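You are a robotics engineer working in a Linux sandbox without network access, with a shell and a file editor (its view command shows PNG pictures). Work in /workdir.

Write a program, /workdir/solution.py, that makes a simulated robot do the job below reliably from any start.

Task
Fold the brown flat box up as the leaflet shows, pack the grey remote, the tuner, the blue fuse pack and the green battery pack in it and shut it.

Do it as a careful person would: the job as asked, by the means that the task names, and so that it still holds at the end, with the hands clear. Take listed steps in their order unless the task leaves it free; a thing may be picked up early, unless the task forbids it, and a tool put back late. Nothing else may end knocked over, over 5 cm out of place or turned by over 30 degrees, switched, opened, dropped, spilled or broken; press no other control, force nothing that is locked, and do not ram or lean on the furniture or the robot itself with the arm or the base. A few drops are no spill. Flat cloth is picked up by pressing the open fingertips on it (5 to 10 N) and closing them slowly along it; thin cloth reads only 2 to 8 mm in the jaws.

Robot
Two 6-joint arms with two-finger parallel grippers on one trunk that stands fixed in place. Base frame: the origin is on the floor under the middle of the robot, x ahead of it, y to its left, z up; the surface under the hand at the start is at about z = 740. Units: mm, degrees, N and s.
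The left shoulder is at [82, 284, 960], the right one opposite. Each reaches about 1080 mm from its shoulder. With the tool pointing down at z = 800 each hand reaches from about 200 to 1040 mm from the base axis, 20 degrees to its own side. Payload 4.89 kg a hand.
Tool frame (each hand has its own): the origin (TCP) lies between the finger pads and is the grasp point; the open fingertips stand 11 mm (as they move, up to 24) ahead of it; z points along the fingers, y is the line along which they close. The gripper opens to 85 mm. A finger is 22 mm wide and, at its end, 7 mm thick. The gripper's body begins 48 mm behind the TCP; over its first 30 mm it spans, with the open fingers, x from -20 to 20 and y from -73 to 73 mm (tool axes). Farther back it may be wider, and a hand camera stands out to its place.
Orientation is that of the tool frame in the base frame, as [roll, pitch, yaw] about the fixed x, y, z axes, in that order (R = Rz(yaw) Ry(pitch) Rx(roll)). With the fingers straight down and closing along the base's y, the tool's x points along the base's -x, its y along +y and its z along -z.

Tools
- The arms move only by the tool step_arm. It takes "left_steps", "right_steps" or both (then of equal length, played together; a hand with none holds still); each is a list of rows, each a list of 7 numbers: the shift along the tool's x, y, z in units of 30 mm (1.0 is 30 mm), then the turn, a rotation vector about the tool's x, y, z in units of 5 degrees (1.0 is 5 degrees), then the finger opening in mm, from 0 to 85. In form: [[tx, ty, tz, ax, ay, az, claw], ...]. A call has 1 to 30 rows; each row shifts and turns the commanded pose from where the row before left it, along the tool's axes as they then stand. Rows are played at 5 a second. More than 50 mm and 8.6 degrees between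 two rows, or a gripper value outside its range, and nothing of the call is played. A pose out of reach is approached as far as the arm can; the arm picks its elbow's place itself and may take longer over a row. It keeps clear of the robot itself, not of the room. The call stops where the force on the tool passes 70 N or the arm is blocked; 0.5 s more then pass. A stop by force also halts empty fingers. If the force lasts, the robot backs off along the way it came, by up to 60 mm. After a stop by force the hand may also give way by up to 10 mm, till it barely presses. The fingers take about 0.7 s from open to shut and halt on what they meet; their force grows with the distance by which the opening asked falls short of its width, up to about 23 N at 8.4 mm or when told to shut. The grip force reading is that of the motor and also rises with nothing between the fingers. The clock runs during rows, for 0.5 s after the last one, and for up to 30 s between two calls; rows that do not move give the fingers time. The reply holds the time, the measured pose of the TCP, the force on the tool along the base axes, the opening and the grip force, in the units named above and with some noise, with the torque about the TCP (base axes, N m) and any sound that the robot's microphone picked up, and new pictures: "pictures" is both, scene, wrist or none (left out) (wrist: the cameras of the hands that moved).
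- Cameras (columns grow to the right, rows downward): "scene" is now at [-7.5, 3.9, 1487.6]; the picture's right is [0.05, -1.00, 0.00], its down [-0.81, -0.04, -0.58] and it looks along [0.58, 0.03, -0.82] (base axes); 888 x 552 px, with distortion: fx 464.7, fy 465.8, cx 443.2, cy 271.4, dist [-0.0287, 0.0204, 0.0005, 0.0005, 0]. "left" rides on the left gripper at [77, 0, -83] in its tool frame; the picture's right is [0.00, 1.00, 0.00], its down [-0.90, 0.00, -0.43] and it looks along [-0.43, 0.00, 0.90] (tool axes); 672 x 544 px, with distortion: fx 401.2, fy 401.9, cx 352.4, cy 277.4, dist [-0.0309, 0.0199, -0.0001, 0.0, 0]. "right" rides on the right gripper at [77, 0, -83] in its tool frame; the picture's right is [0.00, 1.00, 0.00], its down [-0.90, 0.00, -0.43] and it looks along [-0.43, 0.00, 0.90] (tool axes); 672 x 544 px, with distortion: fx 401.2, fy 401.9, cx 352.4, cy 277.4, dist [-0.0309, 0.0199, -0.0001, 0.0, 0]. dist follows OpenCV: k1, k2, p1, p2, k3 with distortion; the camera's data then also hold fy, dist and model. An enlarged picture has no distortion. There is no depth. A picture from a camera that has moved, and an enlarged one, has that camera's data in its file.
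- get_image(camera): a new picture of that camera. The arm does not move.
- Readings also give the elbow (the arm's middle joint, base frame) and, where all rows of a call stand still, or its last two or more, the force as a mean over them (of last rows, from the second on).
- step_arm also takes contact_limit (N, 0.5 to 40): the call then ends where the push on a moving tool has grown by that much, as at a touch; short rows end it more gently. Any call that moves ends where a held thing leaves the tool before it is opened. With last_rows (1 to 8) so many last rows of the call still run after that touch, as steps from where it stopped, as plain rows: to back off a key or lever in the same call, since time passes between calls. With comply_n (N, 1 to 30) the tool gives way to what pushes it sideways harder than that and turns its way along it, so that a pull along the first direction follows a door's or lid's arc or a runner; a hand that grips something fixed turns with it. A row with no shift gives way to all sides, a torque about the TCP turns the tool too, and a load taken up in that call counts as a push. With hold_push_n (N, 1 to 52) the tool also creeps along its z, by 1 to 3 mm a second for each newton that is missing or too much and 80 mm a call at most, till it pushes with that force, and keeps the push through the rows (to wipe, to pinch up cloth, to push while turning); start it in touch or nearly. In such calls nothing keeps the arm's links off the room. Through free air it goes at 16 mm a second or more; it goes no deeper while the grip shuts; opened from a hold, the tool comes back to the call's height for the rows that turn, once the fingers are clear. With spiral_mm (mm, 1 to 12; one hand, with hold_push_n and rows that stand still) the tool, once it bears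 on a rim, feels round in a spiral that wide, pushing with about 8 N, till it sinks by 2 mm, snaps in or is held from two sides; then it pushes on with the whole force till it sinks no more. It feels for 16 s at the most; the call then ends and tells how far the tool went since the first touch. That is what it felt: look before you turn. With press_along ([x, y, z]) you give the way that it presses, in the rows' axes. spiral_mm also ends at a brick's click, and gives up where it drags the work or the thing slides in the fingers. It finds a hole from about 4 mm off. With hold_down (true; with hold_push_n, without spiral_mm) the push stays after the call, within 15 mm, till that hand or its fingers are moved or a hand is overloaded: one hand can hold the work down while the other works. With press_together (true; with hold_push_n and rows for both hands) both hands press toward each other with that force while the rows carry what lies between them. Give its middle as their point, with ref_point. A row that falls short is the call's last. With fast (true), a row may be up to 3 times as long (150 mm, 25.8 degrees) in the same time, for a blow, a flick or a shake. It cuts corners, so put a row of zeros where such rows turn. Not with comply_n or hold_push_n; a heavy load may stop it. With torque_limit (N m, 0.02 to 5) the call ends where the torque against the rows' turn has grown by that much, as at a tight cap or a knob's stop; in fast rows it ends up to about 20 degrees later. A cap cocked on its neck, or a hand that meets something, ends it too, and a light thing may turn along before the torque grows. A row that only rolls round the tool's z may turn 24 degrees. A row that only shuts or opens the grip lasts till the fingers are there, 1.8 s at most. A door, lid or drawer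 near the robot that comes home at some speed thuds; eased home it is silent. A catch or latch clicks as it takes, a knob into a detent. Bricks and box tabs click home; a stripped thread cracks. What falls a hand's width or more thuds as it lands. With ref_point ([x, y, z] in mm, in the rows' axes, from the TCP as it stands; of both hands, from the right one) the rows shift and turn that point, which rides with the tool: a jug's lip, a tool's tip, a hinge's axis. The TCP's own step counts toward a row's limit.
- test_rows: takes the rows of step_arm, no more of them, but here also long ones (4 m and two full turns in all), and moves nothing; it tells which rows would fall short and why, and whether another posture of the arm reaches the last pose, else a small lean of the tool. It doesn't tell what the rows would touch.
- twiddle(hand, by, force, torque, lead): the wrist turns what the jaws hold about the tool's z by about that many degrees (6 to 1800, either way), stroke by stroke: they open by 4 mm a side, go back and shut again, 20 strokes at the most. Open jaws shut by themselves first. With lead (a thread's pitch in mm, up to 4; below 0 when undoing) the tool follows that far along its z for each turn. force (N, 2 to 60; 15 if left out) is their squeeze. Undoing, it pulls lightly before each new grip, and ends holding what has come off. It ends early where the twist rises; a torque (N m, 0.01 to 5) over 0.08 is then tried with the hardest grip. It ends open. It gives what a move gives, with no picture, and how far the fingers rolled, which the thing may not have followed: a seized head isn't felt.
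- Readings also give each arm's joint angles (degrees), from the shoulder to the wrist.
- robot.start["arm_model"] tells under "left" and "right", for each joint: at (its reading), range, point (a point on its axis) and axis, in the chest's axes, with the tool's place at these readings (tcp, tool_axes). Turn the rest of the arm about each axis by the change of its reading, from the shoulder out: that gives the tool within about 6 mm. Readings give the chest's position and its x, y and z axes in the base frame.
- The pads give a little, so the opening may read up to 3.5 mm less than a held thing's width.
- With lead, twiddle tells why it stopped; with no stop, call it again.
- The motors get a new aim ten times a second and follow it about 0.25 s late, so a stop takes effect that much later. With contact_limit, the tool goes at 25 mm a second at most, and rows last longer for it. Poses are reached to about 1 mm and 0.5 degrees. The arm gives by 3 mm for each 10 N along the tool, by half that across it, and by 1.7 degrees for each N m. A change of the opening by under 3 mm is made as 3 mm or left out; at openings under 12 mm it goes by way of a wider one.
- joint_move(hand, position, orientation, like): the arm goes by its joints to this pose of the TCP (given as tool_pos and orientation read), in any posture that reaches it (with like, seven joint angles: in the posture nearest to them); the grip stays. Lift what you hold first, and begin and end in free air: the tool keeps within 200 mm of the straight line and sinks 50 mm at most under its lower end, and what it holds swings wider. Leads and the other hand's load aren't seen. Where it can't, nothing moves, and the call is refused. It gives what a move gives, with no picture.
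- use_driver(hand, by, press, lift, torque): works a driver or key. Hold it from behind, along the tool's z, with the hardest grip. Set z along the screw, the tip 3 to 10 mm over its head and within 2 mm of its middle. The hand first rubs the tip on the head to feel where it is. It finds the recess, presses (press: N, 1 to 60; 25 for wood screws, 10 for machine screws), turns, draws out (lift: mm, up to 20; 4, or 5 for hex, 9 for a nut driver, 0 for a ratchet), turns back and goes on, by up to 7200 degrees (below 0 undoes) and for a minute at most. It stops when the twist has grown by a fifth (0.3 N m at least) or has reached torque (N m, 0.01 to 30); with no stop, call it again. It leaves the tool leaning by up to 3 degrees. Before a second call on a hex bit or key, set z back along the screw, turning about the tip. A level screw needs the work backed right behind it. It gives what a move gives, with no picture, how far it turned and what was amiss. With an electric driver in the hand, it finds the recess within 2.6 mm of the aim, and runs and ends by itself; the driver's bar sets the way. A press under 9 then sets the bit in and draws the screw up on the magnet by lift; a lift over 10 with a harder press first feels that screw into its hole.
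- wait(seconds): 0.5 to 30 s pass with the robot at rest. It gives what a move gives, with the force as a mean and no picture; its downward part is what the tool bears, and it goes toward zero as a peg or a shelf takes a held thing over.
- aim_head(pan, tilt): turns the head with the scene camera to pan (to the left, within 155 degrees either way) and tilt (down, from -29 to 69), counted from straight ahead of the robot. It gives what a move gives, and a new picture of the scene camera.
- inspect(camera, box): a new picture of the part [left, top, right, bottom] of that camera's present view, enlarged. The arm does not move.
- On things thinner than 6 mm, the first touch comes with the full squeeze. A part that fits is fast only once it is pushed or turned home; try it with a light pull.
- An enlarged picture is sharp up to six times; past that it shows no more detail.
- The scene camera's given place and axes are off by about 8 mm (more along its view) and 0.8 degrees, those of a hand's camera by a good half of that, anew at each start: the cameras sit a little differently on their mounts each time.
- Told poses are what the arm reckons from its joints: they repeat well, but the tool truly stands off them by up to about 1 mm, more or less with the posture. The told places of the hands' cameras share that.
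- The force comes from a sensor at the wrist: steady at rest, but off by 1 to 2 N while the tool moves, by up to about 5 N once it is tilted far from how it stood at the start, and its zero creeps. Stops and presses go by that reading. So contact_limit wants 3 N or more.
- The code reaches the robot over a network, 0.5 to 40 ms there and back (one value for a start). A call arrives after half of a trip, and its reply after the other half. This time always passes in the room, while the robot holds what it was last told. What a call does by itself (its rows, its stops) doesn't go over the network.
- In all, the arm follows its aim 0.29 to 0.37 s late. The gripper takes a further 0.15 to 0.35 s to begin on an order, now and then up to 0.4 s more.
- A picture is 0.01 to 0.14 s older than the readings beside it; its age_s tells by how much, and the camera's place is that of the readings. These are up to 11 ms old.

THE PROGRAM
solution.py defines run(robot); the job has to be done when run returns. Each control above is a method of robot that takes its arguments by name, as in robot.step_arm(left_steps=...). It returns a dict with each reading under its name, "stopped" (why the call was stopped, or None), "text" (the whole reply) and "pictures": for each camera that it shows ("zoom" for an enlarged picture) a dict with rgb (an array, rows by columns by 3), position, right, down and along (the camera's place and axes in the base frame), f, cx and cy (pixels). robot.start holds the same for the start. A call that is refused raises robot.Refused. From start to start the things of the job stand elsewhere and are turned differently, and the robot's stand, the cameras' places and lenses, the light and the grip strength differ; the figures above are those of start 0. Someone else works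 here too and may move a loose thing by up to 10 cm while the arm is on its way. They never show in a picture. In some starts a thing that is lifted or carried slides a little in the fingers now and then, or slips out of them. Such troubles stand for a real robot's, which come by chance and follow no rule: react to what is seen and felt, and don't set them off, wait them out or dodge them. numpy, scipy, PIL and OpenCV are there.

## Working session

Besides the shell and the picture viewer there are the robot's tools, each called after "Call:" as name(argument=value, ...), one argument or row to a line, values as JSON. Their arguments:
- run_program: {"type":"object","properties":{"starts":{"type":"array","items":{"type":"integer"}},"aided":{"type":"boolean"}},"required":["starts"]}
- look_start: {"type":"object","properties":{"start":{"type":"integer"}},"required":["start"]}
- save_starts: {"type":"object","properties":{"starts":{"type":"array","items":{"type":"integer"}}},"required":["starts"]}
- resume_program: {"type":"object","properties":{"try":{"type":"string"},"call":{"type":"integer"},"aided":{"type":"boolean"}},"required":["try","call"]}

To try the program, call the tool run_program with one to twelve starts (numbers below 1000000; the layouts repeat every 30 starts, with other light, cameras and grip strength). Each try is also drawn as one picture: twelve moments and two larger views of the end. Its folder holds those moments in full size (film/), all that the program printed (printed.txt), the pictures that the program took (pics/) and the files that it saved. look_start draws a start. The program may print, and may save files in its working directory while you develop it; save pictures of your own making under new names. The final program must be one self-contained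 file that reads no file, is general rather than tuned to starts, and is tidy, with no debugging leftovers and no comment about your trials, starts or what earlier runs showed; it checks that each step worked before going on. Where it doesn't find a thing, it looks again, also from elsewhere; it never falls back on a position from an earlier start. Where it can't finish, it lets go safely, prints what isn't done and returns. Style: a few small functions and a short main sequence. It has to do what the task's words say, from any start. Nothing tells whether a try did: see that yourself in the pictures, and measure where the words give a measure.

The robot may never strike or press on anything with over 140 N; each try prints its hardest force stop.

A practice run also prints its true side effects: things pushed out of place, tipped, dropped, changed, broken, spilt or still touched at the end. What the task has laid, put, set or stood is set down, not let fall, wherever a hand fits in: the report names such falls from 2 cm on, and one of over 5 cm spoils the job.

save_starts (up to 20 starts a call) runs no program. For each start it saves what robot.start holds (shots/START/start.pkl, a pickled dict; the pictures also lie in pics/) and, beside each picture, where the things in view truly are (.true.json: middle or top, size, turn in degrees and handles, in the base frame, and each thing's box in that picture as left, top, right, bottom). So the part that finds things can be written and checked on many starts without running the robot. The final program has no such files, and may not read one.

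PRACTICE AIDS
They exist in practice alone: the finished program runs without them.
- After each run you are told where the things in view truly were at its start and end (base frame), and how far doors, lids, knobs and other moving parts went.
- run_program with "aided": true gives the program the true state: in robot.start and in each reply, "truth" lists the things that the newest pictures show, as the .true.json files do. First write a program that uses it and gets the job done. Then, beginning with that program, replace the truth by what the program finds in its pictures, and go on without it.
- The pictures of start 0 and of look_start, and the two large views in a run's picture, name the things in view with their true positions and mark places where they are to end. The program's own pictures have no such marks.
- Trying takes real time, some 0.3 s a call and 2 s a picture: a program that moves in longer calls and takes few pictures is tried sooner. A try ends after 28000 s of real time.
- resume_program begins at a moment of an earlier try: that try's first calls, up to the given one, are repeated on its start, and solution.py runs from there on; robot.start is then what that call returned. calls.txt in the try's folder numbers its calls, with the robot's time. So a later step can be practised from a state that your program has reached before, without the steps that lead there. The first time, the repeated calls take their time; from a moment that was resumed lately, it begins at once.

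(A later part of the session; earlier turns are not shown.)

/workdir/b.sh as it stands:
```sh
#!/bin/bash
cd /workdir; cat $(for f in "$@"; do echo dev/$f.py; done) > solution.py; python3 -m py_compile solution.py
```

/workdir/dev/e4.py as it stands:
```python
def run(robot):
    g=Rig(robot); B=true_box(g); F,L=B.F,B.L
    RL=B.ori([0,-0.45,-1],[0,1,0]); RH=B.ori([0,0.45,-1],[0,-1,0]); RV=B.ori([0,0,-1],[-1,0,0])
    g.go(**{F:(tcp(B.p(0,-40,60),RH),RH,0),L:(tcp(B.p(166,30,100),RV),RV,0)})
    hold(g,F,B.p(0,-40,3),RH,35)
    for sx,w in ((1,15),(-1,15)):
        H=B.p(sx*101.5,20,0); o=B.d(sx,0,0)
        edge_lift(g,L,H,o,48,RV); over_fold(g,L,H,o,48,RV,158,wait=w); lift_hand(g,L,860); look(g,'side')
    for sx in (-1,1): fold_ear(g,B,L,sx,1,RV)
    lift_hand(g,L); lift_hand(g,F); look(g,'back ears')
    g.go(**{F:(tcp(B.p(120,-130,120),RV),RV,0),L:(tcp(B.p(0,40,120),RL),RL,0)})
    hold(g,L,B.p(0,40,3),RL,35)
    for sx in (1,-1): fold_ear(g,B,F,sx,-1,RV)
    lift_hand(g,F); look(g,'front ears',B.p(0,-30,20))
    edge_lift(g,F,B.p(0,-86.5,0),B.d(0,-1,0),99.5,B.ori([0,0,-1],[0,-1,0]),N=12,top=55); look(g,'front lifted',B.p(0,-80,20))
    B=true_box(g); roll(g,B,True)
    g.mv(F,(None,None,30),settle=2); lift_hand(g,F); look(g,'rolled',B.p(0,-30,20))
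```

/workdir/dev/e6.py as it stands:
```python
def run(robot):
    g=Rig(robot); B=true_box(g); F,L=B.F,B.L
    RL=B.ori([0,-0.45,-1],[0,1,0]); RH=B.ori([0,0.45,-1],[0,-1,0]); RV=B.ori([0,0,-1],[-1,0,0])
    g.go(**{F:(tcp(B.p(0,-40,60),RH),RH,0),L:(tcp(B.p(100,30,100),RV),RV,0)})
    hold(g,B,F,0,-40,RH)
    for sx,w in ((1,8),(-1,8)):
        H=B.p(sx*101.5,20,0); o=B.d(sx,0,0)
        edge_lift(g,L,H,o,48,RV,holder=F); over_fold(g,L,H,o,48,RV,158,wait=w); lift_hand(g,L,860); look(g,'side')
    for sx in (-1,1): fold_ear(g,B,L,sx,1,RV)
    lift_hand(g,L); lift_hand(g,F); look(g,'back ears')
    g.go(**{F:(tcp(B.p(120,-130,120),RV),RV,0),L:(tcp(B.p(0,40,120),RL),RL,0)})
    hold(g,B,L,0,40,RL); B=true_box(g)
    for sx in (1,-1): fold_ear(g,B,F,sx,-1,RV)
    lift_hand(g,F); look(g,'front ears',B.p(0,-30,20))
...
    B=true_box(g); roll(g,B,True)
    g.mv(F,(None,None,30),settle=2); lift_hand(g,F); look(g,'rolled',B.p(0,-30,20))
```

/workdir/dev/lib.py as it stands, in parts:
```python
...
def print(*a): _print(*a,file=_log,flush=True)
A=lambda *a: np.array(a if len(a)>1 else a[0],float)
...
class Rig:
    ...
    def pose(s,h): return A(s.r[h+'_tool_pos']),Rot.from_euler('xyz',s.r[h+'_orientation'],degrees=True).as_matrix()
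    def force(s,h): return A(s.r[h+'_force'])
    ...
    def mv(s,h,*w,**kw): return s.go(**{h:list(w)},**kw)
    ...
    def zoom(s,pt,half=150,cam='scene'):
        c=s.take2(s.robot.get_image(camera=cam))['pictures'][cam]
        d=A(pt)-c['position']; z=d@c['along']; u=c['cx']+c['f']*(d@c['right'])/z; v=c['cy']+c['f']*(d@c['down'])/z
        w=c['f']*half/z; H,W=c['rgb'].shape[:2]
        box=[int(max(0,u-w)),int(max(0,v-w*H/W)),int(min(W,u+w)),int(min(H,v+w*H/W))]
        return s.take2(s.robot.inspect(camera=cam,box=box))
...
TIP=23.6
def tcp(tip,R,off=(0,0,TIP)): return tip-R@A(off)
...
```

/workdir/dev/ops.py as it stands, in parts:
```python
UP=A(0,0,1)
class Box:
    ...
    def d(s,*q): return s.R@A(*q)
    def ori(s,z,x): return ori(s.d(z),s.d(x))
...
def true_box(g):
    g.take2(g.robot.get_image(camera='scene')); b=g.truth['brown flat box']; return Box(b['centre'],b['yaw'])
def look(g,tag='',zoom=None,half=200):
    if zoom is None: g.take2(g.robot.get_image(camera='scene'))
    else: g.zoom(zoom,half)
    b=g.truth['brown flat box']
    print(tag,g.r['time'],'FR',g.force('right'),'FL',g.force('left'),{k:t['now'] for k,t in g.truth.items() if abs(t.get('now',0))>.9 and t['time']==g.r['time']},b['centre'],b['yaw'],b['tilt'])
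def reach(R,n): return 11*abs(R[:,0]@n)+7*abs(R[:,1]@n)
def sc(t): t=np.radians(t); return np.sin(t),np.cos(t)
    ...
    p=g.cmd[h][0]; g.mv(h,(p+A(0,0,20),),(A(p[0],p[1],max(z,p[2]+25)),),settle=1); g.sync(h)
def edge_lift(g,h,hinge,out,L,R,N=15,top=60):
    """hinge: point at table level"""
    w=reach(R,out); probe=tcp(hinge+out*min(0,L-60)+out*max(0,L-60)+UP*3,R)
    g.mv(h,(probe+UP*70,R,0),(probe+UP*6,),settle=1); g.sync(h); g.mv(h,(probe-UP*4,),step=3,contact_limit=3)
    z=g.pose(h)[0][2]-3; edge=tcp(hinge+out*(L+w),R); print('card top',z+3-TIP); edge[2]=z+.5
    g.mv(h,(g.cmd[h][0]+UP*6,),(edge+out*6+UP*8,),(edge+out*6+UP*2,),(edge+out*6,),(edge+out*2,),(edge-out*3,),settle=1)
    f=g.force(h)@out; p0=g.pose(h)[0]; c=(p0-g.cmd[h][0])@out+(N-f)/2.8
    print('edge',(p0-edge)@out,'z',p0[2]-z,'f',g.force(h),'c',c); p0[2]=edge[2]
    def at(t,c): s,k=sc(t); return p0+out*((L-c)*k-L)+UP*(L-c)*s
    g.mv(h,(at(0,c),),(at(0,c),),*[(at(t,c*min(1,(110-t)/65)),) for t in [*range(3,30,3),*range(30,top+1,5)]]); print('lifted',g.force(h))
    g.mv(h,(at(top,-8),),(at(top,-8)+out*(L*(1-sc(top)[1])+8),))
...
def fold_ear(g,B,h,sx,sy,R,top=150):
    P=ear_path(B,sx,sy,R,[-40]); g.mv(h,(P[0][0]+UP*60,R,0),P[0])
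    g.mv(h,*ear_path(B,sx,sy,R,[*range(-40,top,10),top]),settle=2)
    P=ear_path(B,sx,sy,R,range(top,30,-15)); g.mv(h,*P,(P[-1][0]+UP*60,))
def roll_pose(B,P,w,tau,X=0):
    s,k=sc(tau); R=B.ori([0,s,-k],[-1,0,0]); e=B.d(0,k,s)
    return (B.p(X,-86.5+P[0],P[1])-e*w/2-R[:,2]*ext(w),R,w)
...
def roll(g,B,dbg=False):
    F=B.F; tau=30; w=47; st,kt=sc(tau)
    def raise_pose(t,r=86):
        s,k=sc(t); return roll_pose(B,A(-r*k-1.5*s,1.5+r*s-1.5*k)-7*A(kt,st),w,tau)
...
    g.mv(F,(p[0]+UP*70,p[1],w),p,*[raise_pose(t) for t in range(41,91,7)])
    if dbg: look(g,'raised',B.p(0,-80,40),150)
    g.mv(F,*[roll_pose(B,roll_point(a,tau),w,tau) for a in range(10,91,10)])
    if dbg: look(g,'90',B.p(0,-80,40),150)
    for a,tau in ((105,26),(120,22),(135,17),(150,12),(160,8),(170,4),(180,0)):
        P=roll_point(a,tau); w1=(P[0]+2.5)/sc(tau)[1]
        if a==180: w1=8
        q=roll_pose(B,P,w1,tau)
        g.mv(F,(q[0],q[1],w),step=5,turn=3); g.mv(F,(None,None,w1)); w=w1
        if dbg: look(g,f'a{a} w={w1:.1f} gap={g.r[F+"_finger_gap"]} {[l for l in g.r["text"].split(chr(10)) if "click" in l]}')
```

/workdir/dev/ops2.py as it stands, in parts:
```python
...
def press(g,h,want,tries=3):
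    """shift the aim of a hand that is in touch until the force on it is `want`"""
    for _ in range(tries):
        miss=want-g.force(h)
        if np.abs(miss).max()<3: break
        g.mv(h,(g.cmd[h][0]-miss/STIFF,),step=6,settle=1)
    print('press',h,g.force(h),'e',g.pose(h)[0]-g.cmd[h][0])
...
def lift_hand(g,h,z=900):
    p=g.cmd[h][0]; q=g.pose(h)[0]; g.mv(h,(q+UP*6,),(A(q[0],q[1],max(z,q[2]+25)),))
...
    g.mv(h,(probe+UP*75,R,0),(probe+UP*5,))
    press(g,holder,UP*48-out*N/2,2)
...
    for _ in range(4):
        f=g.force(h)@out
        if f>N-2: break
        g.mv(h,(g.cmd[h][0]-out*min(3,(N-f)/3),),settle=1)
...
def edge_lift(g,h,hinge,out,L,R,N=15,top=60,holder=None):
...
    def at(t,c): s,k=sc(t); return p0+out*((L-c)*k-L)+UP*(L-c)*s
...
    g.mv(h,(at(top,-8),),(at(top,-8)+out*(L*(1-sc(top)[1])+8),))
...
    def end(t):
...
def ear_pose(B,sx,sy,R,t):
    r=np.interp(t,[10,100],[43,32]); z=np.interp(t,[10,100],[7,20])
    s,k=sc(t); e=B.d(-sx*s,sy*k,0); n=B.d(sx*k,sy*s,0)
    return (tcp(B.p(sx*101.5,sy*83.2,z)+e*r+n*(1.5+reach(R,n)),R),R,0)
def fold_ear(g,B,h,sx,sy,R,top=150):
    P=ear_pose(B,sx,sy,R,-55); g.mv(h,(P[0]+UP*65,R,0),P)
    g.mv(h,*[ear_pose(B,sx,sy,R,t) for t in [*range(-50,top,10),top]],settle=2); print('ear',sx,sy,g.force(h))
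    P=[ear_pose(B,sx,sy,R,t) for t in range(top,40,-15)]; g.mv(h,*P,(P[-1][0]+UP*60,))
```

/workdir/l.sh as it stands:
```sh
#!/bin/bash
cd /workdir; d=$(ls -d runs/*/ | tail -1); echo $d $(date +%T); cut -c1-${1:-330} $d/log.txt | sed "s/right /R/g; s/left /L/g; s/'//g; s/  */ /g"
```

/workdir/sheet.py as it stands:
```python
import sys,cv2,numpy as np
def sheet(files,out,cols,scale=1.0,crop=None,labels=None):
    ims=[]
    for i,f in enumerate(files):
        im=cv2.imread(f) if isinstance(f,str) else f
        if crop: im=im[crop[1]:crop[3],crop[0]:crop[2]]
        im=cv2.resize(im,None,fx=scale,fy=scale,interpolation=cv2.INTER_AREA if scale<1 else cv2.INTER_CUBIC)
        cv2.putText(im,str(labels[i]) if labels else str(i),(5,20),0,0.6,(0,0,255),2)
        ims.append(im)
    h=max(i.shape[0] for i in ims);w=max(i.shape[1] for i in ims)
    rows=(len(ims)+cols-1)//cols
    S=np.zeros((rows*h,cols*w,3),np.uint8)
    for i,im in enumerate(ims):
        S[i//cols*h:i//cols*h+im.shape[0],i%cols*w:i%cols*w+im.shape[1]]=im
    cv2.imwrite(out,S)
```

```bash
cd /workdir; python3 - <<'EOF'
s=open('dev/ops2.py').read()
a=s.index('def edge_lift'); b=s.index('def ear_pose')
s=s[:a]+'''def grip_edge(g,h,edge,out,R,N,inset,holder):
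    """bring the finger's flat side against the card's edge with N newtons; returns (tcp at touch, depth of aim)"""
    probe=tcp(edge-out*inset+UP*3,R); aim=tcp(edge+out*reach(R,out),R)
    g.mv(h,(probe+UP*75,R,0),(probe+UP*5,))
    press(g,holder,UP*48-out*N/2,2)
    g.mv(h,(probe-UP*4,),step=4,settle=1)
    z=g.pose(h)[0][2]-3; print('card top',round(z+3-TIP,1),g.force(h)); aim[2]=z-.5
    g.mv(h,(probe+UP*6,),(aim+out*7+UP*9,),(aim+out*7+UP*2,),(aim+out*7,),settle=1)
    print('down',round(g.pose(h)[0][2]-z,1),g.force(h))
    aim[2]-=max(0,g.pose(h)[0][2]-z-.3)
    g.mv(h,(aim+out*7,),(aim+out*2,),(aim-out*2,),settle=1)
    for _ in range(4):
        f=g.force(h)@out
        if f>N-2: break
        g.mv(h,(g.cmd[h][0]-out*min(3,(N-f)/3),),settle=1)
    p=g.pose(h)[0]; c=(p-g.cmd[h][0])@out
    print('edge',round((p-aim)@out,1),'z',round(p[2]-z,1),'f',g.force(h),'c',round(c,1),'holder',g.force(holder))
    return aim+out*((p-aim)@out)+UP*1,c
def edge_lift(g,h,hinge,out,L,R,N=15,top=60,holder=None):
    p0,c=grip_edge(g,h,hinge+out*L,out,R,N,L,holder)
    def at(t,c): s,k=sc(t); return p0+out*((L-c)*k-L)+UP*(L-c)*s
    g.mv(h,*[(at(t,c*min(1,(110-t)/65)),) for t in [*range(0,30,3),*range(30,top+1,5)]]); print('lifted',g.force(h))
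    g.mv(h,(at(top,-8),),(at(top,-8)+out*(L*(1-sc(top)[1])+8),))
def front_up(g,B,X=0):
    h=B.F; out=B.d(0,-1,0); R=B.ori([0,0,-1],[0,-1,0])
    p0,c=grip_edge(g,h,B.p(X,-186,0),out,R,10,40,B.L)
    def at(u,z): return (p0+out*(u-99.5)+UP*z,)
    def end(t):
        a=np.radians([t,1.75*t,2.4*t]); l=A(48,7,44.5); return at(l@np.cos(a)-c,l@np.sin(a))
    g.mv(h,*[end(t) for t in np.arange(0,28.1,2)]); look(g,'chain')
    g.mv(h,at(42,70),at(25,40),at(2,36),step=8,settle=3); look(g,'wall up',B.p(0,-80,30),150)
    g.mv(h,at(45,36),at(75,36),at(85,110))
'''+s[b:]
s=s.replace("P=ear_pose(B,sx,sy,R,-40)","P=ear_pose(B,sx,sy,R,-55)").replace("range(-40,top,10)","range(-50,top,10)")
open('dev/ops2.py','w').write(s)
s=open('dev/e6.py').read()
s=s.replace("((1,15),(-1,15))","((1,8),(-1,8))")
a=s.index('    edge_lift(g,F,B.p(0,-86.5'); b=s.index('    B=true_box(g); roll')
s=s[:a]+"    front_up(g,B); look(g,'front lifted')\n"+s[b:]
open('dev/e6.py','w').write(s)
s=open('dev/ops.py').read()
s=s.replace("p=roll_pose(B,A(-118,22),w,tau)","p=roll_pose(B,A(-100,45),w,tau)").replace("range(20,91,7)","range(41,91,7)")
open('dev/ops.py','w').write(s)
EOF
./b.sh lib ops ops2 e6
```

```text
(no output)
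```

Call:
run_program(
  starts=[0],
  aided=true,
)

```text
start 0: the program ran to its end; ended at 183 s after 106 calls; force stops 0; side effects: flat box is still touched; picture: runs/017_start0/film.png
truly, at the start (base frame, mm): brown flat box middle [499.0, -30.0, 741.0], turned 4.0 degrees; grey remote middle [445.0, -311.0, 749.0], turned -52.0 degrees; brown flat box inside top [499.0, -28.0, 743.0], turned 4.0 degrees; tuner middle [598.0, -258.0, 748.0], turned -133.0 degrees; blue fuse pack middle [585.0, 486.0, 751.0], turned -156.0 degrees; green battery pack middle [593.0, 410.0, 749.0], turned -44.0 degrees; brown flat box wall top middle [509.0, -168.0, 741.0], turned to -0.0 degrees (shut 90.0, open 0.0); brown flat box inner wall middle [511.0, -194.0, 741.0], turned to -0.0 degrees (shut 90.0, open 0.0); brown flat box front wall middle [507.0, -140.0, 741.0], turned to -0.0 degrees (shut 90.0, open 0.0); brown flat box right front ear middle [632.0, -133.0, 741.0], turned to -0.0 degrees (shut 90.0, open 0.0); brown flat box left front ear middle [382.0, -151.0, 741.0], turned to -0.0 degrees (shut 90.0, open 0.0); brown flat box right side middle [624.0, -20.0, 741.0], turned to 0.0 degrees (shut 90.0, open 0.0); brown flat box right lid wing middle [598.0, 198.0, 741.0], turned to 0.0 degrees (shut 90.0, open 0.0); brown flat box lid flap middle [475.0, 287.0, 741.0], turned to 0.0 degrees (shut 90.0, open 0.0); brown flat box left side middle [373.0, -39.0, 741.0], turned to 0.0 degrees (shut 90.0, open 0.0); brown flat box back wall middle [491.0, 81.0, 741.0], turned to -0.0 degrees (shut 90.0, open 0.0)
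truly, at the end (base frame, mm): brown flat box middle [497.0, -30.0, 741.0], turned 4.0 degrees; grey remote middle [445.0, -311.0, 749.0], turned -52.0 degrees; brown flat box inside top [497.0, -28.0, 743.0], turned 4.0 degrees; tuner middle [598.0, -258.0, 748.0], turned -133.0 degrees; blue fuse pack middle [585.0, 486.0, 751.0], turned -156.0 degrees; green battery pack middle [593.0, 410.0, 749.0], turned -44.0 degrees; brown flat box back wall middle [490.0, 80.0, 742.0], turned to 0.0 degrees (shut 90.0, open 0.0); brown flat box right back ear middle [570.0, 65.0, 769.0], turned to 77.1 degrees (shut 90.0, open 0.0); brown flat box left back ear middle [413.0, 54.0, 768.0], turned to 76.1 degrees (shut 90.0, open 0.0); brown flat box right side middle [602.0, -23.0, 765.0], turned to 81.8 degrees (shut 90.0, open 0.0); brown flat box left side middle [394.0, -37.0, 766.0], turned to 84.2 degrees (shut 90.0, open 0.0); brown flat box left front ear middle [428.0, -125.0, 768.0], turned to 77.2 degrees (shut 90.0, open 0.0); brown flat box right front ear middle [580.0, -114.0, 769.0], turned to 78.0 degrees (shut 90.0, open 0.0); brown flat box front wall middle [505.0, -141.0, 742.0], turned to 0.0 degrees (shut 90.0, open 0.0); brown flat box wall top middle [507.0, -168.0, 742.0], turned to 4.8 degrees (shut 90.0, open 0.0); brown flat box lid middle [482.0, 186.0, 742.0], turned to -0.0 degrees (shut 90.0, open 0.0)
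truly, parts that move: brown flat box wall top turns from 90 (shut) to 0 (open) degrees: -0 at the start, -0 to 4.8 on the way, 4.8 at the end; brown flat box inner wall turns from 90 (shut) to 0 (open) degrees: -0 at the start, -1.5 to -0 on the way, -1.5 at the end; brown flat box front wall turns from 90 (shut) to 0 (open) degrees: -0 at the start, -0 to -0 on the way, 0 at the end; brown flat box right front ear turns from 90 (shut) to 0 (open) degrees: -0 at the start, -29 to 144.9 on the way, 78 at the end; brown flat box left front ear turns from 90 (shut) to 0 (open) degrees: -0 at the start, -53.5 to 147.6 on the way, 77.2 at the end; brown flat box right side turns from 90 (shut) to 0 (open) degrees: 0 at the start, 0 to 147 on the way, 81.8 at the end; brown flat box right lid wing turns from 90 (shut) to 0 (open) degrees: 0 at the start, 0 to 0 on the way, 0 at the end; brown flat box lid flap turns from 90 (shut) to 0 (open) degrees: 0 at the start, 0 to 0 on the way, 0 at the end
```

```bash
cd /workdir; ./l.sh 330
```

```text
runs/017_start0/ 19:05:09
press R[-1.9 1. 47.7] e [ 4. -0.1 19.4]
press R[-5.2 -2.6 48.5] e [ 2.4 -0. 18.7]
card top 743.1 [-1.5 1.6 7.2]
down 1.0 [-0.2 0.7 0.2]
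edge -1.1 z 2.2 f [14.6 -1.2 0.2] c 4.9 holder [-5.8 -2.3 48.8]
lifted [7.2 0.4 3.6]
top 158 [ 3.7 1.3 11.9]
side 45.7 FR [-4.6 -0.5 47.8] FL [-0.1 0.4 -0.1] {Rfront ear: -13.3, Rside: 86.9, Rback ear: -13.3} [499.0, -30.0, 741.0] 4.0 0
press R[ 6.4 -1.1 45.4] e [ 6.1 -0.1 19.7]
card top 743.1 [-3.6 1.8 10.7]
down 0.2 [-0.1 0.2 0.6]
edge 0.4 z 0.7 f [-13.8 -1.7 2.7] c 4.8 holder [ 6.8 -1.1 45.6]
lifted [-10. 3.9 7.2]
top 158 [-6.7 1.6 6.4]
side 82.0 FR [ 6. -0.5 45.5] FL [-0.1 0.2 0. ] {Rfront ear: -13.3, Lfront ear: -27.9, Rside: 86.9, Lside: 90.4, Rback ear: -13.3, Lback ear: -28.0} [499.0, -30.0, 741.0] 4.0 0
ear -1 1 [0.3 1.5 0.3]
ear 1 1 [-0.9 1.4 0.4]
back ears 105.8 FR [-1.3 1.1 -1. ] FL [-0.4 0.1 -0.1] {Rfront ear: -13.3, Lfront ear: -27.9, Rside: 80.8, Lside: 83.9, Rback ear: 77.1} [497.0, -30.0, 742.0] 4.0 0
press L[-3.3 -0.5 46.3] e [ 3.7 0.6 19.2]
ear 1 -1 [-0.6 -0.6 0.4]
ear -1 -1 [ 1.5 -0.4 0.1]
front ears 138.3 FR [ 0. 0. -0.5] FL [-2.8 2.1 48.6] {Rfront ear: 78.0, Lfront ear: 77.2, Rside: 81.8, Lside: 84.2, Rback ear: 77.1, Lback ear: 76.1} [497.0, -30.0, 741.0] 4.0 0
press L[-2.8 2. 48.9] e [ 4.1 0.4 19.2]
card top 742.8 [-2.2 -1.6 14.1]
down 0.4 [-0.8 -0.1 6.6]
edge 1.1 z 0.5 f [ 0.2 -8.3 7.9] c 3.1 holder [-0.5 -0.5 47.8]
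chain 150.5 FR [ 0.3 -0.2 0.3] FL [-0.9 0. 47.9] {wall top: 4.8, inner wall: -1.5, Rfront ear: 78.0, Lfront ear: 77.2, Rside: 81.8, Lside: 84.2, Rback ear: 77.1, Lback ear: 76.1} [497.0, -30.0, 741.0] 4.0 0
wall up 154.0 FR [-0.4 -0.3 0. ] FL [-0.9 -0.1 48. ] {wall top: 4.8, inner wall: -1.5, Rfront ear: 78.0, Lfront ear: 77.2, Rside: 81.8, Lside: 84.2, Rback ear: 77.1, Lback ear: 76.1} [497.0, -30.0, 741.0] 4.0 0
front lifted 155.9 FR [ 0.6 0.2 -0.1] FL [-0.6 0.3 47.4] {wall top: 4.8, inner wall: -1.5, Rfront ear: 78.0, Lfront ear: 77.2, Rside: 81.8, Lside: 84.2, Rback ear: 77.1, Lback ear: 76.1} [497.0, -30.0, 741.0] 4.0 0
raised 161.2 FR [-1. 1.1 -0.2] FL [-0.7 0. 47.7] {wall top: 4.8, inner wall: -1.5, Rfront ear: 78.0, Lfront ear: 77.2, Rside: 81.8, Lside: 84.2, Rback ear: 77.1, Lback ear: 76.1} [497.0, -30.0, 741.0] 4.0 0
90 163.7 FR [-1.2 1.2 -0.2] FL [-0.7 0.1 48.2] {wall top: 4.8, inner wall: -1.5, Rfront ear: 78.0, Lfront ear: 77.2, Rside: 81.8, Lside: 84.2, Rback ear: 77.1, Lback ear: 76.1} [497.0, -30.0, 741.0] 4.0 0
a105 w=44.9 gap=46.8 [] 165.7 FR [-0.9 1. -0.1] FL [-0.7 0.4 48. ] {wall top: 4.8, inner wall: -1.5, Rfront ear: 78.0, Lfront ear: 77.2, Rside: 81.8, Lside: 84.2, Rback ear: 77.1, Lback ear: 76.1} [497.0, -30.0, 741.0] 4.0 0
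a120 w=40.9 gap=40.9 [] 167.8 FR [-0.3 0.8 -0.2] FL [-1.1 0.3 47.9] {wall top: 4.8, inner wall: -1.5, Rfront ear: 78.0, Lfront ear: 77.2, Rside: 81.8, Lside: 84.2, Rback ear: 77.1, Lback ear: 76.1} [497.0, -30.0, 741.0] 4.0 0
a135 w=34.9 gap=34.7 [] 170.2 FR [-0.6 0.9 0.3] FL [-1.1 0.1 48. ] {wall top: 4.8, inner wall: -1.5, Rfront ear: 78.0, Lfront ear: 77.2, Rside: 81.8, Lside: 84.2, Rback ear: 77.1, Lback ear: 76.1} [497.0, -30.0, 741.0] 4.0 0
a150 w=27.7 gap=27.5 [] 172.3 FR [-0.5 0.8 -0.1] FL [-0.7 0.1 47.7] {wall top: 4.8, inner wall: -1.5, Rfront ear: 78.0, Lfront ear: 77.2, Rside: 81.8, Lside: 84.2, Rback ear: 77.1, Lback ear: 76.1} [497.0, -30.0, 741.0] 4.0 0
a160 w=22.3 gap=22.9 [] 174.7 FR [0.6 0.5 0. ] FL [-1. 0.1 47.7] {wall top: 4.8, inner wall: -1.5, Rfront ear: 78.0, Lfront ear: 77.2, Rside: 81.8, Lside: 84.2, Rback ear: 77.1, Lback ear: 76.1} [497.0, -30.0, 741.0] 4.0 0
a170 w=16.7 gap=16.7 [] 177.0 FR [0.4 0.4 0. ] FL [-1.1 0. 48.1] {wall top: 4.8, inner wall: -1.5, Rfront ear: 78.0, Lfront ear: 77.2, Rside: 81.8, Lside: 84.2, Rback ear: 77.1, Lback ear: 76.1} [497.0, -30.0, 741.0] 4.0 0
a180 w=8.0 gap=7.2 [] 179.4 FR [0.3 0.4 0. ] FL [-1. 0. 47.7] {wall top: 4.8, inner wall: -1.5, Rfront ear: 78.0, Lfront ear: 77.2, Rside: 81.8, Lside: 84.2, Rback ear: 77.1, Lback ear: 76.1} [497.0, -30.0, 741.0] 4.0 0
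rolled 182.7 FR [0.2 0.4 0. ] FL [-0.4 0.3 47.5] {wall top: 4.8, Rfront ear: 78.0, Lfront ear: 77.2, Rside: 81.8, Lside: 84.2, Rback ear: 77.1, Lback ear: 76.1} [497.0, -30.0, 741.0] 4.0 0
```

```bash
cd /workdir; sed -n '56,72p' runs/017_start0/calls.txt | tr '\n' ';'
```

```text
56 123.4 s step_arm;57 126.1 s step_arm;58 129.1 s step_arm;59 134.4 s step_arm;60 137.0 s step_arm;61 138.3 s step_arm;62 138.3 s get_image;63 138.3 s inspect;64 142.0 s step_arm;65 143.5 s step_arm;66 145.3 s step_arm;67 146.8 s step_arm;68 150.5 s step_arm;69 150.5 s get_image;70 154.0 s step_arm;71 154.0 s get_image;72 154.0 s inspect;
```

```bash
cd /workdir; cat > dev/e7.py <<'EOF'
def run(robot):
    g=Rig(robot); B=true_box(g); F,L=B.F,B.L
    out=B.d(0,-1,0); p,R=g.pose(F); c=3.1; g.cmd[F]=(p-out*c-UP*1,R,0); p0=p.copy()
    def at(u,z): return (p0+out*(u-99.5)+UP*z,)
    def end(t):
        a=np.radians([t,1.75*t,2.4*t]); l=A(48,7,44.5); return at(l@np.cos(a)-c,l@np.sin(a))
    for t in ([0,2],[4,6],[8,10],[12,14],[16,18],[20,22]):
        g.mv(F,*[end(x) for x in t])
        g.zoom(B.p(0,-150,20),90)
        print(t,B.R.T@(g.pose(F)[0]-p0),B.R.T@(g.cmd[F][0]-p0),B.R.T@g.force(F),[g.truth[k]['now'] for k in ('front wall','wall top','inner wall')])
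EOF
./b.sh lib ops ops2 e7
```

```text
(no output)
```

Call:
resume_program(
  try="017_start0",
  call=67,
  aided=true,
)

```text
start 0: the program ran to its end; ended at 153 s after 19 calls; force stops 0; side effects: flat box is still touched; picture: runs/018_start0/film.png
truly, at the start (base frame, mm): brown flat box middle [499.0, -30.0, 741.0], turned 4.0 degrees; grey remote middle [445.0, -311.0, 749.0], turned -52.0 degrees; brown flat box inside top [499.0, -28.0, 743.0], turned 4.0 degrees; tuner middle [598.0, -258.0, 748.0], turned -133.0 degrees; blue fuse pack middle [585.0, 486.0, 751.0], turned -156.0 degrees; green battery pack middle [593.0, 410.0, 749.0], turned -44.0 degrees; brown flat box wall top middle [509.0, -168.0, 741.0], turned to -0.0 degrees (shut 90.0, open 0.0); brown flat box inner wall middle [511.0, -194.0, 741.0], turned to -0.0 degrees (shut 90.0, open 0.0); brown flat box front wall middle [507.0, -140.0, 741.0], turned to -0.0 degrees (shut 90.0, open 0.0); brown flat box right front ear middle [632.0, -133.0, 741.0], turned to -0.0 degrees (shut 90.0, open 0.0); brown flat box left front ear middle [382.0, -151.0, 741.0], turned to -0.0 degrees (shut 90.0, open 0.0); brown flat box right side middle [624.0, -20.0, 741.0], turned to 0.0 degrees (shut 90.0, open 0.0); brown flat box right lid wing middle [598.0, 198.0, 741.0], turned to 0.0 degrees (shut 90.0, open 0.0); brown flat box lid flap middle [475.0, 287.0, 741.0], turned to 0.0 degrees (shut 90.0, open 0.0); brown flat box left side middle [373.0, -39.0, 741.0], turned to 0.0 degrees (shut 90.0, open 0.0); brown flat box back wall middle [491.0, 81.0, 741.0], turned to -0.0 degrees (shut 90.0, open 0.0)
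truly, at the end (base frame, mm): brown flat box middle [497.0, -30.0, 741.0], turned 4.0 degrees; grey remote middle [445.0, -311.0, 749.0], turned -52.0 degrees; brown flat box inside top [497.0, -28.0, 743.0], turned 4.0 degrees; tuner middle [598.0, -258.0, 748.0], turned -133.0 degrees; blue fuse pack middle [585.0, 486.0, 751.0], turned -156.0 degrees; green battery pack middle [593.0, 410.0, 749.0], turned -44.0 degrees; brown flat box back wall middle [490.0, 81.0, 742.0], turned to 0.0 degrees (shut 90.0, open 0.0); brown flat box inner wall middle [509.0, -194.0, 743.0], turned to -1.1 degrees (shut 90.0, open 0.0); brown flat box wall top middle [507.0, -168.0, 742.0], turned to 0.7 degrees (shut 90.0, open 0.0); brown flat box right back ear middle [570.0, 65.0, 769.0], turned to 77.1 degrees (shut 90.0, open 0.0); brown flat box left back ear middle [413.0, 54.0, 768.0], turned to 76.1 degrees (shut 90.0, open 0.0); brown flat box front wall middle [505.0, -140.0, 742.0], turned to 0.9 degrees (shut 90.0, open 0.0); brown flat box right side middle [602.0, -22.0, 765.0], turned to 81.8 degrees (shut 90.0, open 0.0); brown flat box left side middle [394.0, -37.0, 766.0], turned to 84.2 degrees (shut 90.0, open 0.0); brown flat box left front ear middle [428.0, -125.0, 768.0], turned to 77.2 degrees (shut 90.0, open 0.0); brown flat box right front ear middle [580.0, -114.0, 769.0], turned to 78.0 degrees (shut 90.0, open 0.0)
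truly, parts that move: brown flat box wall top turns from 90 (shut) to 0 (open) degrees: -0 at the start, -0 to 14.5 on the way, 0.7 at the end; brown flat box inner wall turns from 90 (shut) to 0 (open) degrees: -0 at the start, -1.1 to 13.4 on the way, -1.1 at the end; brown flat box front wall turns from 90 (shut) to 0 (open) degrees: -0 at the start, -0 to 15.4 on the way, 0.9 at the end; brown flat box right front ear turns from 90 (shut) to 0 (open) degrees: -0 at the start, -29 to 144.9 on the way, 78 at the end; brown flat box left front ear turns from 90 (shut) to 0 (open) degrees: -0 at the start, -53.5 to 147.6 on the way, 77.2 at the end; brown flat box right side turns from 90 (shut) to 0 (open) degrees: 0 at the start, 0 to 147 on the way, 81.8 at the end; brown flat box right lid wing turns from 90 (shut) to 0 (open) degrees: 0 at the start, 0 to 0 on the way, 0 at the end; brown flat box lid flap turns from 90 (shut) to 0 (open) degrees: 0 at the start, 0 to 0 on the way, 0 at the end
```

```bash
cd /workdir; ./l.sh 330; python3 -c "
from sheet import sheet; import glob
f=sorted(glob.glob('runs/018*/pics/*zoom.png'))[-6:]; sheet(f,'pics/a.png',3,0.6)"
```

```text
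runs/018_start0/ 19:12:01
[0, 2] [0.1 0.3 3.5] [0. 3.3 5.8] [ 2. -8.1 -0.1] [1.7, 0.4, 0.2]
[4, 6] [ 0. 1.7 14.9] [-0. 4.9 17.4] [ 1.6 -7.6 0.2] [5.3, 3.7, 3.1]
[8, 10] [ 0.1 4.2 26.2] [-0. 8. 28.5] [ 1.1 -6.9 0.9] [8.7, 7.2, 6.4]
[12, 14] [-0.2 8.9 37.5] [ 0. 12.6 39.1] [ 1. -9.1 1.8] [11.4, 11.5, 10.5]
[16, 18] [ 0.2 14.9 47.9] [-0. 18.5 49. ] [-2.4 -8.9 2.4] [15.4, 14.5, 13.4]
[20, 22] [ 0.2 25.2 56. ] [ 0. 25.7 57.8] [ 0.3 -0. -0.2] [0.9, 0.7, -1.1]
```

```bash
cd /workdir; cat > /tmp/ch.py <<'EOF'
import numpy as np
k=.0155
def ang(M): a=M/k; return a if a<14 else (a-8.4)/.4
for beta in (35,42,48):
  print('beta',beta)
  for t3 in (2,4,6,8,10,12,14,16,20):
    b=np.radians(beta); M3=k*(t3 if t3<14 else .4*t3+8.4); F=M3/(.0445*np.sin(b))
    M2=M3+F*.007*np.sin(b-np.radians(t3)); t2=ang(M2)
    M1=M2+F*.048*np.sin(b-np.radians(t3+t2)); t1=ang(M1)
    a=np.radians(np.cumsum([t1,t2,t3])); l=np.array([48,7,44.5]); u,z=l@np.cos(a),l@np.sin(a)
    print(f'{t1:5.1f} {t2:5.1f} {t3:5.1f} F={F:4.1f} u={u:5.1f} z={z:5.1f} chord={np.hypot(u,z):5.1f} at {np.degrees(np.arctan2(z,u)):4.1f}')
EOF
python3 /tmp/ch.py
```

```text
beta 35
  4.2   2.3   2.0 F= 1.2 u= 98.8 z= 10.9 chord= 99.4 at  6.3
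  7.9   4.6   4.0 F= 2.4 u= 97.0 z= 20.7 chord= 99.2 at 12.1
 11.1   6.8   6.0 F= 3.6 u= 94.5 z= 29.4 chord= 98.9 at 17.3
 13.6   9.0   8.0 F= 4.9 u= 91.4 z= 36.7 chord= 98.5 at 21.9
 18.1  11.2  10.0 F= 6.1 u= 86.2 z= 46.6 chord= 97.9 at 28.4
 21.7  13.3  12.0 F= 7.3 u= 80.7 z= 54.3 chord= 97.3 at 34.0
 21.5  17.4  14.0 F= 8.5 u= 76.9 z= 57.5 chord= 96.0 at 36.8
 18.9  19.3  16.0 F= 9.0 u= 76.9 z= 56.0 chord= 95.1 at 36.1
 13.3  22.9  20.0 F=10.0 u= 77.1 z= 52.2 chord= 93.1 at 34.1
beta 42
  4.3   2.3   2.0 F= 1.0 u= 98.8 z= 11.0 chord= 99.4 at  6.4
  8.1   4.6   4.0 F= 2.1 u= 97.0 z= 21.1 chord= 99.2 at 12.3
 11.5   6.8   6.0 F= 3.1 u= 94.2 z= 30.2 chord= 98.9 at 17.8
 15.2   9.1   8.0 F= 4.2 u= 90.3 z= 39.3 chord= 98.5 at 23.5
 21.4  11.2  10.0 F= 5.2 u= 83.3 z= 51.4 chord= 97.9 at 31.7
 26.3  13.4  12.0 F= 6.2 u= 76.0 z= 60.7 chord= 97.2 at 38.6
 27.8  17.9  14.0 F= 7.3 u= 69.8 z= 65.8 chord= 95.9 at 43.3
 26.2  19.8  16.0 F= 7.7 u= 68.8 z= 65.6 chord= 95.0 at 43.6
 21.8  23.6  20.0 F= 8.5 u= 68.1 z= 63.2 chord= 92.9 at 42.9
beta 48
  4.3   2.3   2.0 F= 0.9 u= 98.8 z= 11.1 chord= 99.4 at  6.4
  8.3   4.6   4.0 F= 1.9 u= 96.9 z= 21.4 chord= 99.2 at 12.4
 11.9   6.8   6.0 F= 2.8 u= 94.0 z= 30.7 chord= 98.9 at 18.1
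 16.6   9.1   8.0 F= 3.7 u= 89.3 z= 41.5 chord= 98.5 at 24.9
 23.6  11.3  10.0 F= 4.7 u= 81.3 z= 54.6 chord= 97.9 at 33.9
 29.4  13.5  12.0 F= 5.6 u= 72.5 z= 64.7 chord= 97.2 at 41.7
 32.0  18.1  14.0 F= 6.6 u= 64.6 z= 70.9 chord= 95.9 at 47.7
 31.2  20.2  16.0 F= 6.9 u= 62.6 z= 71.4 chord= 94.9 at 48.8
 28.1  24.1  20.0 F= 7.7 u= 60.2 z= 70.6 chord= 92.7 at 49.5
```

```bash
cd /workdir; python3 - <<'EOF'
s=open('dev/ops2.py').read()
a=s.index('def grip_edge'); b=s.index('def ear_pose')
s=s[:a]+'''def edge_lift(g,h,hinge,out,L,R,holder,N=17,top=60):
    probe=tcp(hinge+UP*3,R); aim=tcp(hinge+out*(L+reach(R,out)),R)
    g.mv(h,(probe+UP*75,R,0),(probe+UP*5,))
    press(g,holder,UP*48-out*N/2,2)
    g.mv(h,(probe-UP*4,),step=4,settle=1)
    z=g.pose(h)[0][2]-3; print('card top',round(z+3-TIP,1),g.force(h)); aim[2]=z
    g.mv(h,(probe+UP*7,),(aim+out*7+UP*10,),(aim+out*7+UP*5,),(aim+out*7+UP*3.5,),settle=1)
    off=g.pose(h)[0][2]-g.cmd[h][0][2]; print('off',round(off,1),g.force(h))
    aim[2]-=off; inward=-out-UP*.3*max(0,out[0])
    g.mv(h,(aim+out*7,),(aim+out*3,),(aim,),(aim+inward*3,),settle=1)
    for _ in range(4):
        f=g.force(h)@out
        if f>N-2: break
        g.mv(h,(g.cmd[h][0]+inward*min(3.5,(N-f)/3),),settle=1)
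    p=g.pose(h)[0]; c=(p-g.cmd[h][0])@out
    print('edge',round((p-aim)@out,1),'z',round(p[2]-z,1),'f',g.force(h),'c',round(c,1),'holder',g.force(holder))
    p0=g.cmd[h][0]+out*c
    def at(t,c): s,k=sc(t); return p0+out*((L-c)*k-L)+UP*(L-c)*s
    g.mv(h,*[(at(t,c),) for t in [*range(3,30,3),*range(30,top+1,5)]]); print('lifted',g.force(h))
    g.mv(h,(at(top,-8),),(at(top,-8)+out*(L*(1-sc(top)[1])+8),))
def front_up(g,B,X=0):
    h=B.F; out=B.d(0,-1,0); R=B.ori([0,0,-1],[0,-1,0])
    edge_lift(g,h,B.p(X,-138,0),out,48,R,B.L); look(g,'curled')
    def at(u,z): return (tcp(B.p(X,-86.5-u-11,z),R),)
    g.mv(h,at(106,30),at(106,5)); g.mv(h,*[at(*q) for q in ((96,5),(90,16),(80,30),(65,42))],step=6); look(g,'chain')
    g.mv(h,at(45,48),at(25,42),at(2,36),step=8,settle=3); look(g,'wall up',B.p(0,-80,30),150)
    g.mv(h,at(45,36),at(75,36),at(85,110))
'''+s[b:]
open('dev/ops2.py','w').write(s)
s=open('dev/e6.py').read()
s=s.replace("edge_lift(g,L,H,o,48,RV,holder=F)","edge_lift(g,L,H,o,48,RV,F)")
open('dev/e6.py','w').write(s)
EOF
cat > dev/e7.py <<'EOF'
def run(robot):
    g=Rig(robot); B=true_box(g); F,L=B.F,B.L
    g.cmd[L]=(g.pose(L)[0]-A(4,.5,19.2),g.cmd[L][1],0); g.cmd[F]=(*g.cmd[F][:2],0)
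    front_up(g,B); look(g,'front lifted')
    B=true_box(g); roll(g,B,True)
    g.mv(F,(None,None,30),settle=2); lift_hand(g,F); look(g,'rolled',B.p(0,-30,20))
EOF
./b.sh lib ops ops2 e7
```

```text
(no output)
```

Call:
resume_program(
  try="017_start0",
  call=63,
  aided=true,
)

```text
start 0: the program ran to its end; ended at 191 s after 51 calls; force stops 0; side effects: flat box is still touched; picture: runs/019_start0/film.png
truly, at the start (base frame, mm): brown flat box middle [499.0, -30.0, 741.0], turned 4.0 degrees; grey remote middle [445.0, -311.0, 749.0], turned -52.0 degrees; brown flat box inside top [499.0, -28.0, 743.0], turned 4.0 degrees; tuner middle [598.0, -258.0, 748.0], turned -133.0 degrees; blue fuse pack middle [585.0, 486.0, 751.0], turned -156.0 degrees; green battery pack middle [593.0, 410.0, 749.0], turned -44.0 degrees; brown flat box wall top middle [509.0, -168.0, 741.0], turned to -0.0 degrees (shut 90.0, open 0.0); brown flat box inner wall middle [511.0, -194.0, 741.0], turned to -0.0 degrees (shut 90.0, open 0.0); brown flat box front wall middle [507.0, -140.0, 741.0], turned to -0.0 degrees (shut 90.0, open 0.0); brown flat box right front ear middle [632.0, -133.0, 741.0], turned to -0.0 degrees (shut 90.0, open 0.0); brown flat box left front ear middle [382.0, -151.0, 741.0], turned to -0.0 degrees (shut 90.0, open 0.0); brown flat box right side middle [624.0, -20.0, 741.0], turned to 0.0 degrees (shut 90.0, open 0.0); brown flat box right lid wing middle [598.0, 198.0, 741.0], turned to 0.0 degrees (shut 90.0, open 0.0); brown flat box lid flap middle [475.0, 287.0, 741.0], turned to 0.0 degrees (shut 90.0, open 0.0); brown flat box left side middle [373.0, -39.0, 741.0], turned to 0.0 degrees (shut 90.0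, open 0.0); brown flat box back wall middle [491.0, 81.0, 741.0], turned to -0.0 degrees (shut 90.0, open 0.0)
truly, at the end (base frame, mm): brown flat box middle [497.0, -31.0, 741.0], turned 4.0 degrees; grey remote middle [445.0, -311.0, 749.0], turned -52.0 degrees; brown flat box inside top [497.0, -29.0, 743.0], turned 4.0 degrees; tuner middle [598.0, -258.0, 748.0], turned -133.0 degrees; blue fuse pack middle [585.0, 486.0, 751.0], turned -156.0 degrees; green battery pack middle [593.0, 410.0, 749.0], turned -44.0 degrees; brown flat box back wall middle [490.0, 80.0, 741.0], turned to 0.0 degrees (shut 90.0, open 0.0); brown flat box right back ear middle [570.0, 64.0, 769.0], turned to 77.1 degrees (shut 90.0, open 0.0); brown flat box left back ear middle [413.0, 53.0, 768.0], turned to 76.1 degrees (shut 90.0, open 0.0); brown flat box right side middle [602.0, -23.0, 765.0], turned to 81.8 degrees (shut 90.0, open 0.0); brown flat box left side middle [394.0, -38.0, 766.0], turned to 84.2 degrees (shut 90.0, open 0.0); brown flat box right front ear middle [580.0, -114.0, 769.0], turned to 78.0 degrees (shut 90.0, open 0.0); brown flat box left front ear middle [428.0, -125.0, 768.0], turned to 77.1 degrees (shut 90.0, open 0.0); brown flat box inner wall middle [508.0, -186.0, 760.0], turned to 53.7 degrees (shut 90.0, open 0.0); brown flat box front wall middle [505.0, -141.0, 742.0], turned to 0.1 degrees (shut 90.0, open 0.0); brown flat box wall top middle [507.0, -168.0, 742.0], turned to -1.1 degrees (shut 90.0, open 0.0)
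truly, parts that move: brown flat box wall top turns from 90 (shut) to 0 (open) degrees: -0 at the start, -1.1 to 12.8 on the way, -1.1 at the end; brown flat box inner wall turns from 90 (shut) to 0 (open) degrees: -0 at the start, -0 to 126.6 on the way, 53.7 at the end; brown flat box front wall turns from 90 (shut) to 0 (open) degrees: -0 at the start, -0.1 to 7.4 on the way, 0.1 at the end; brown flat box right front ear turns from 90 (shut) to 0 (open) degrees: -0 at the start, -29 to 144.9 on the way, 78 at the end; brown flat box left front ear turns from 90 (shut) to 0 (open) degrees: -0 at the start, -53.5 to 147.6 on the way, 77.1 at the end; brown flat box right side turns from 90 (shut) to 0 (open) degrees: 0 at the start, 0 to 147 on the way, 81.8 at the end; brown flat box right lid wing turns from 90 (shut) to 0 (open) degrees: 0 at the start, 0 to 0 on the way, 0 at the end; brown flat box lid flap turns from 90 (shut) to 0 (open) degrees: 0 at the start, 0 to 0 on the way, 0 at the end
```

```bash
cd /workdir; ./l.sh 330 | sed 's/Rback ear[^}]*}/}/'
```

```text
runs/019_start0/ 19:20:24
press L[-0.9 5.2 48.3] e [ 4.5 2.6 19.5]
card top 743.1 [-0.9 -1.1 11.2]
off 0.0 [0.4 0.7 0.1]
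edge 1.1 z 0.2 f [ 2.1 -16.3 2.9] c 5.8 holder [-0.9 6. 48.5]
lifted [ -2.5 -13.4 14.3]
curled 155.6 FR [0.3 0.3 0.3] FL [-1.1 7. 48.6] {} [497.0, -30.0, 741.0] 4.0 0
chain 159.7 FR [ 0.8 -4.4 1.7] FL [-1.2 6.1 48. ] {} [497.0, -30.0, 741.0] 4.0 0
wall up 162.8 FR [ 1.5 -0.2 2.7] FL [-1. 6.2 48.3] {} [497.0, -30.0, 741.0] 4.0 0
front lifted 164.7 FR [0.7 1.1 0. ] FL [-0.9 6.5 48.2] {} [497.0, -30.0, 741.0] 4.0 0
raised 170.0 FR [-1.7 0.8 -0.6] FL [-1.2 5.5 48.3] {} [497.0, -30.0, 741.0] 4.0 0
90 172.5 FR [-1.4 1. 0. ] FL [-1.1 5.4 48.3] {} [497.0, -30.0, 741.0] 4.0 0
a105 w=44.9 gap=46.8 [] 174.4 FR [-0.7 1. -0.6] FL [-0.8 5.3 48.4] {} [497.0, -30.0, 741.0] 4.0 0
a120 w=40.9 gap=40.9 [] 176.8 FR [-0.6 1. -0.5] FL [-1.3 5.4 48.3] {} [497.0, -30.0, 741.0] 4.0 0
a135 w=34.9 gap=34.7 [] 179.1 FR [-0.7 0.1 -0.1] FL [-1.1 5. 48.4] {} [497.0, -30.0, 741.0] 4.0 0
a150 w=27.7 gap=27.5 [] 181.3 FR [-0.6 0.7 0.7] FL [-1.5 5.1 48.5] {} [497.0, -30.0, 741.0] 4.0 0
a160 w=22.3 gap=22.9 [] 183.4 FR [-0.3 0.7 0. ] FL [-1. 5.3 48.4] {} [497.0, -30.0, 741.0] 4.0 0
a170 w=16.7 gap=16.7 [] 185.8 FR [0. 0.8 0. ] FL [-1.1 4.8 48.4] {} [497.0, -30.0, 741.0] 4.0 0
a180 w=8.0 gap=7.2 [] 187.9 FR [ 0.4 0.9 -0.1] FL [-1.2 4.4 48.2] {} [497.0, -31.0, 741.0] 4.0 0
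rolled 191.3 FR [0.5 0.3 0.2] FL [-0.6 4.7 48. ] {} [497.0, -31.0, 741.0] 4.0 0
```

```bash
cd /workdir; grep -o "^[a-z0-9 ]* \|'front wall': [-0-9.]*\|'wall top': [-0-9.]*\|'inner wall': [-0-9.]*" runs/019_start0/log.txt | tr '\n' ' '; echo; python3 -c "
from sheet import sheet; import glob
f=sorted(glob.glob('runs/019*/pics/*zoom.png'))[-4:]; print(f); sheet(f,'pics/a.png',2,0.7)"
```

```text
press left  card top  off  edge  lifted  curled  'inner wall': 20.9 chain  'front wall': 7.4 'wall top': 12.8 'inner wall': 55.0 wall up  'wall top': 8.4 'inner wall': 126.6 front lifted  'wall top': -1.1 'inner wall': 53.7 raised  'wall top': -1.1 'inner wall': 53.7 90  'wall top': -1.1 'inner wall': 53.7 a105  'wall top': -1.1 'inner wall': 53.7 a120  'wall top': -1.1 'inner wall': 53.7 a135  'wall top': -1.1 'inner wall': 53.7 a150  'wall top': -1.1 'inner wall': 53.7 a160  'wall top': -1.1 'inner wall': 53.7 a170  'wall top': -1.1 'inner wall': 53.7 a180  'wall top': -1.1 'inner wall': 53.7 rolled  'wall top': -1.1 'inner wall': 53.7 
['runs/019_start0/pics/102_zoom.png', 'runs/019_start0/pics/108_zoom.png', 'runs/019_start0/pics/111_zoom.png', 'runs/019_start0/pics/136_zoom.png']
```

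View /workdir/pics/a.png

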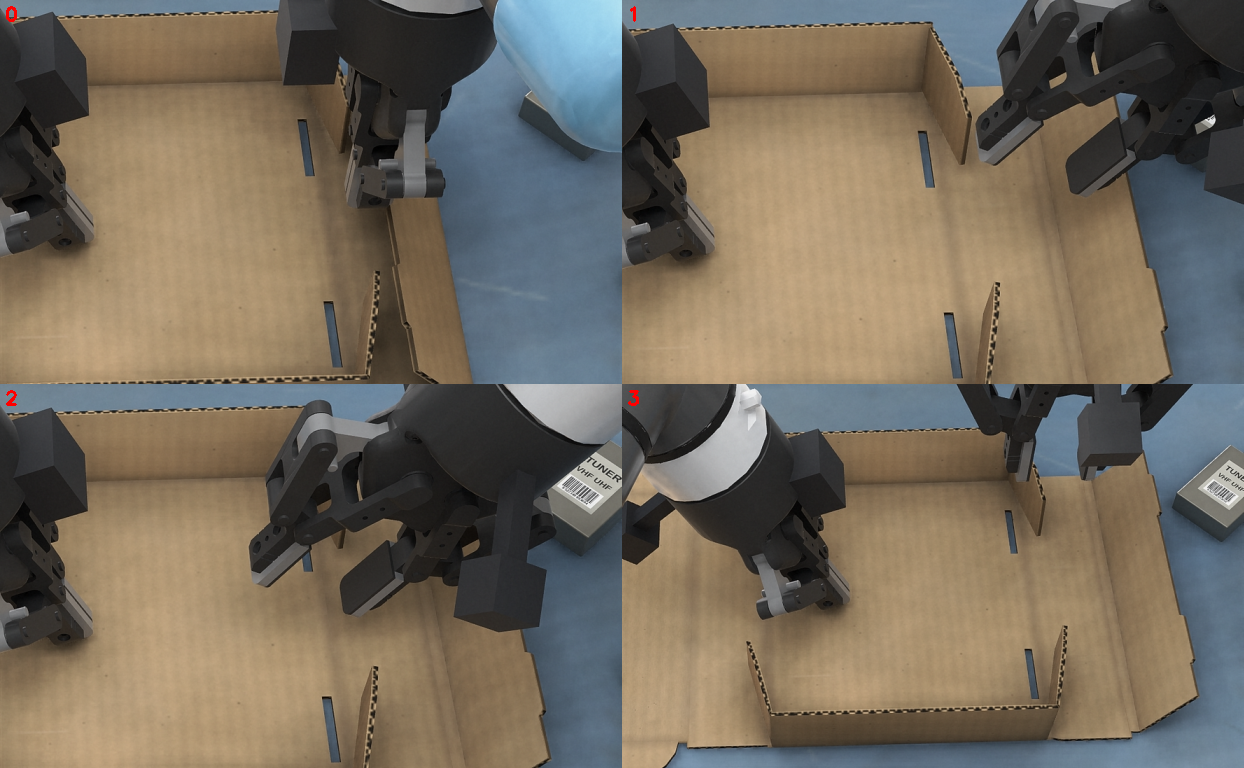

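```bash
cd /workdir; python3 - <<'EOF'
s=open('dev/ops2.py').read()
s=s.replace("g.mv(h,at(106,30),at(106,5)); g.mv(h,*[at(*q) for q in ((96,5),(90,16),(80,30),(65,42))],step=6); look(g,'chain')","g.mv(h,at(106,30),at(106,4)); g.mv(h,*[at(*q) for q in ((97,4),(91,16),(83,31),(72,45))],step=6); look(g,'chain')\n    g.mv(h,at(55,61),at(37,65),step=6); look(g,'chain')")
s=s.replace("g.mv(h,at(45,48),at(25,42),at(2,36),step=8,settle=3)","g.mv(h,at(21,62),at(10,48),at(2,38),step=8,settle=3)")
open('dev/ops2.py','w').write(s)
s=open('dev/ops.py').read()
s=s.replace("{k:t['now'] for k,t in g.truth.items() if abs(t.get('now',0))>.9 and t['time']==g.r['time']}","' '.join(f\"{SH(k)}={t['now']}\" for k,t in sorted(g.truth.items()) if abs(t.get('now',0))>.9 and t['time']==g.r['time'])")
s=s.replace("def look(","SH=lambda k:''.join(w[0].upper() if w in('left','right') else w[:2] for w in k.split())\ndef look(")
open('dev/ops.py','w').write(s)
EOF
./b.sh lib ops ops2 e7
```

```text
(no output)
```

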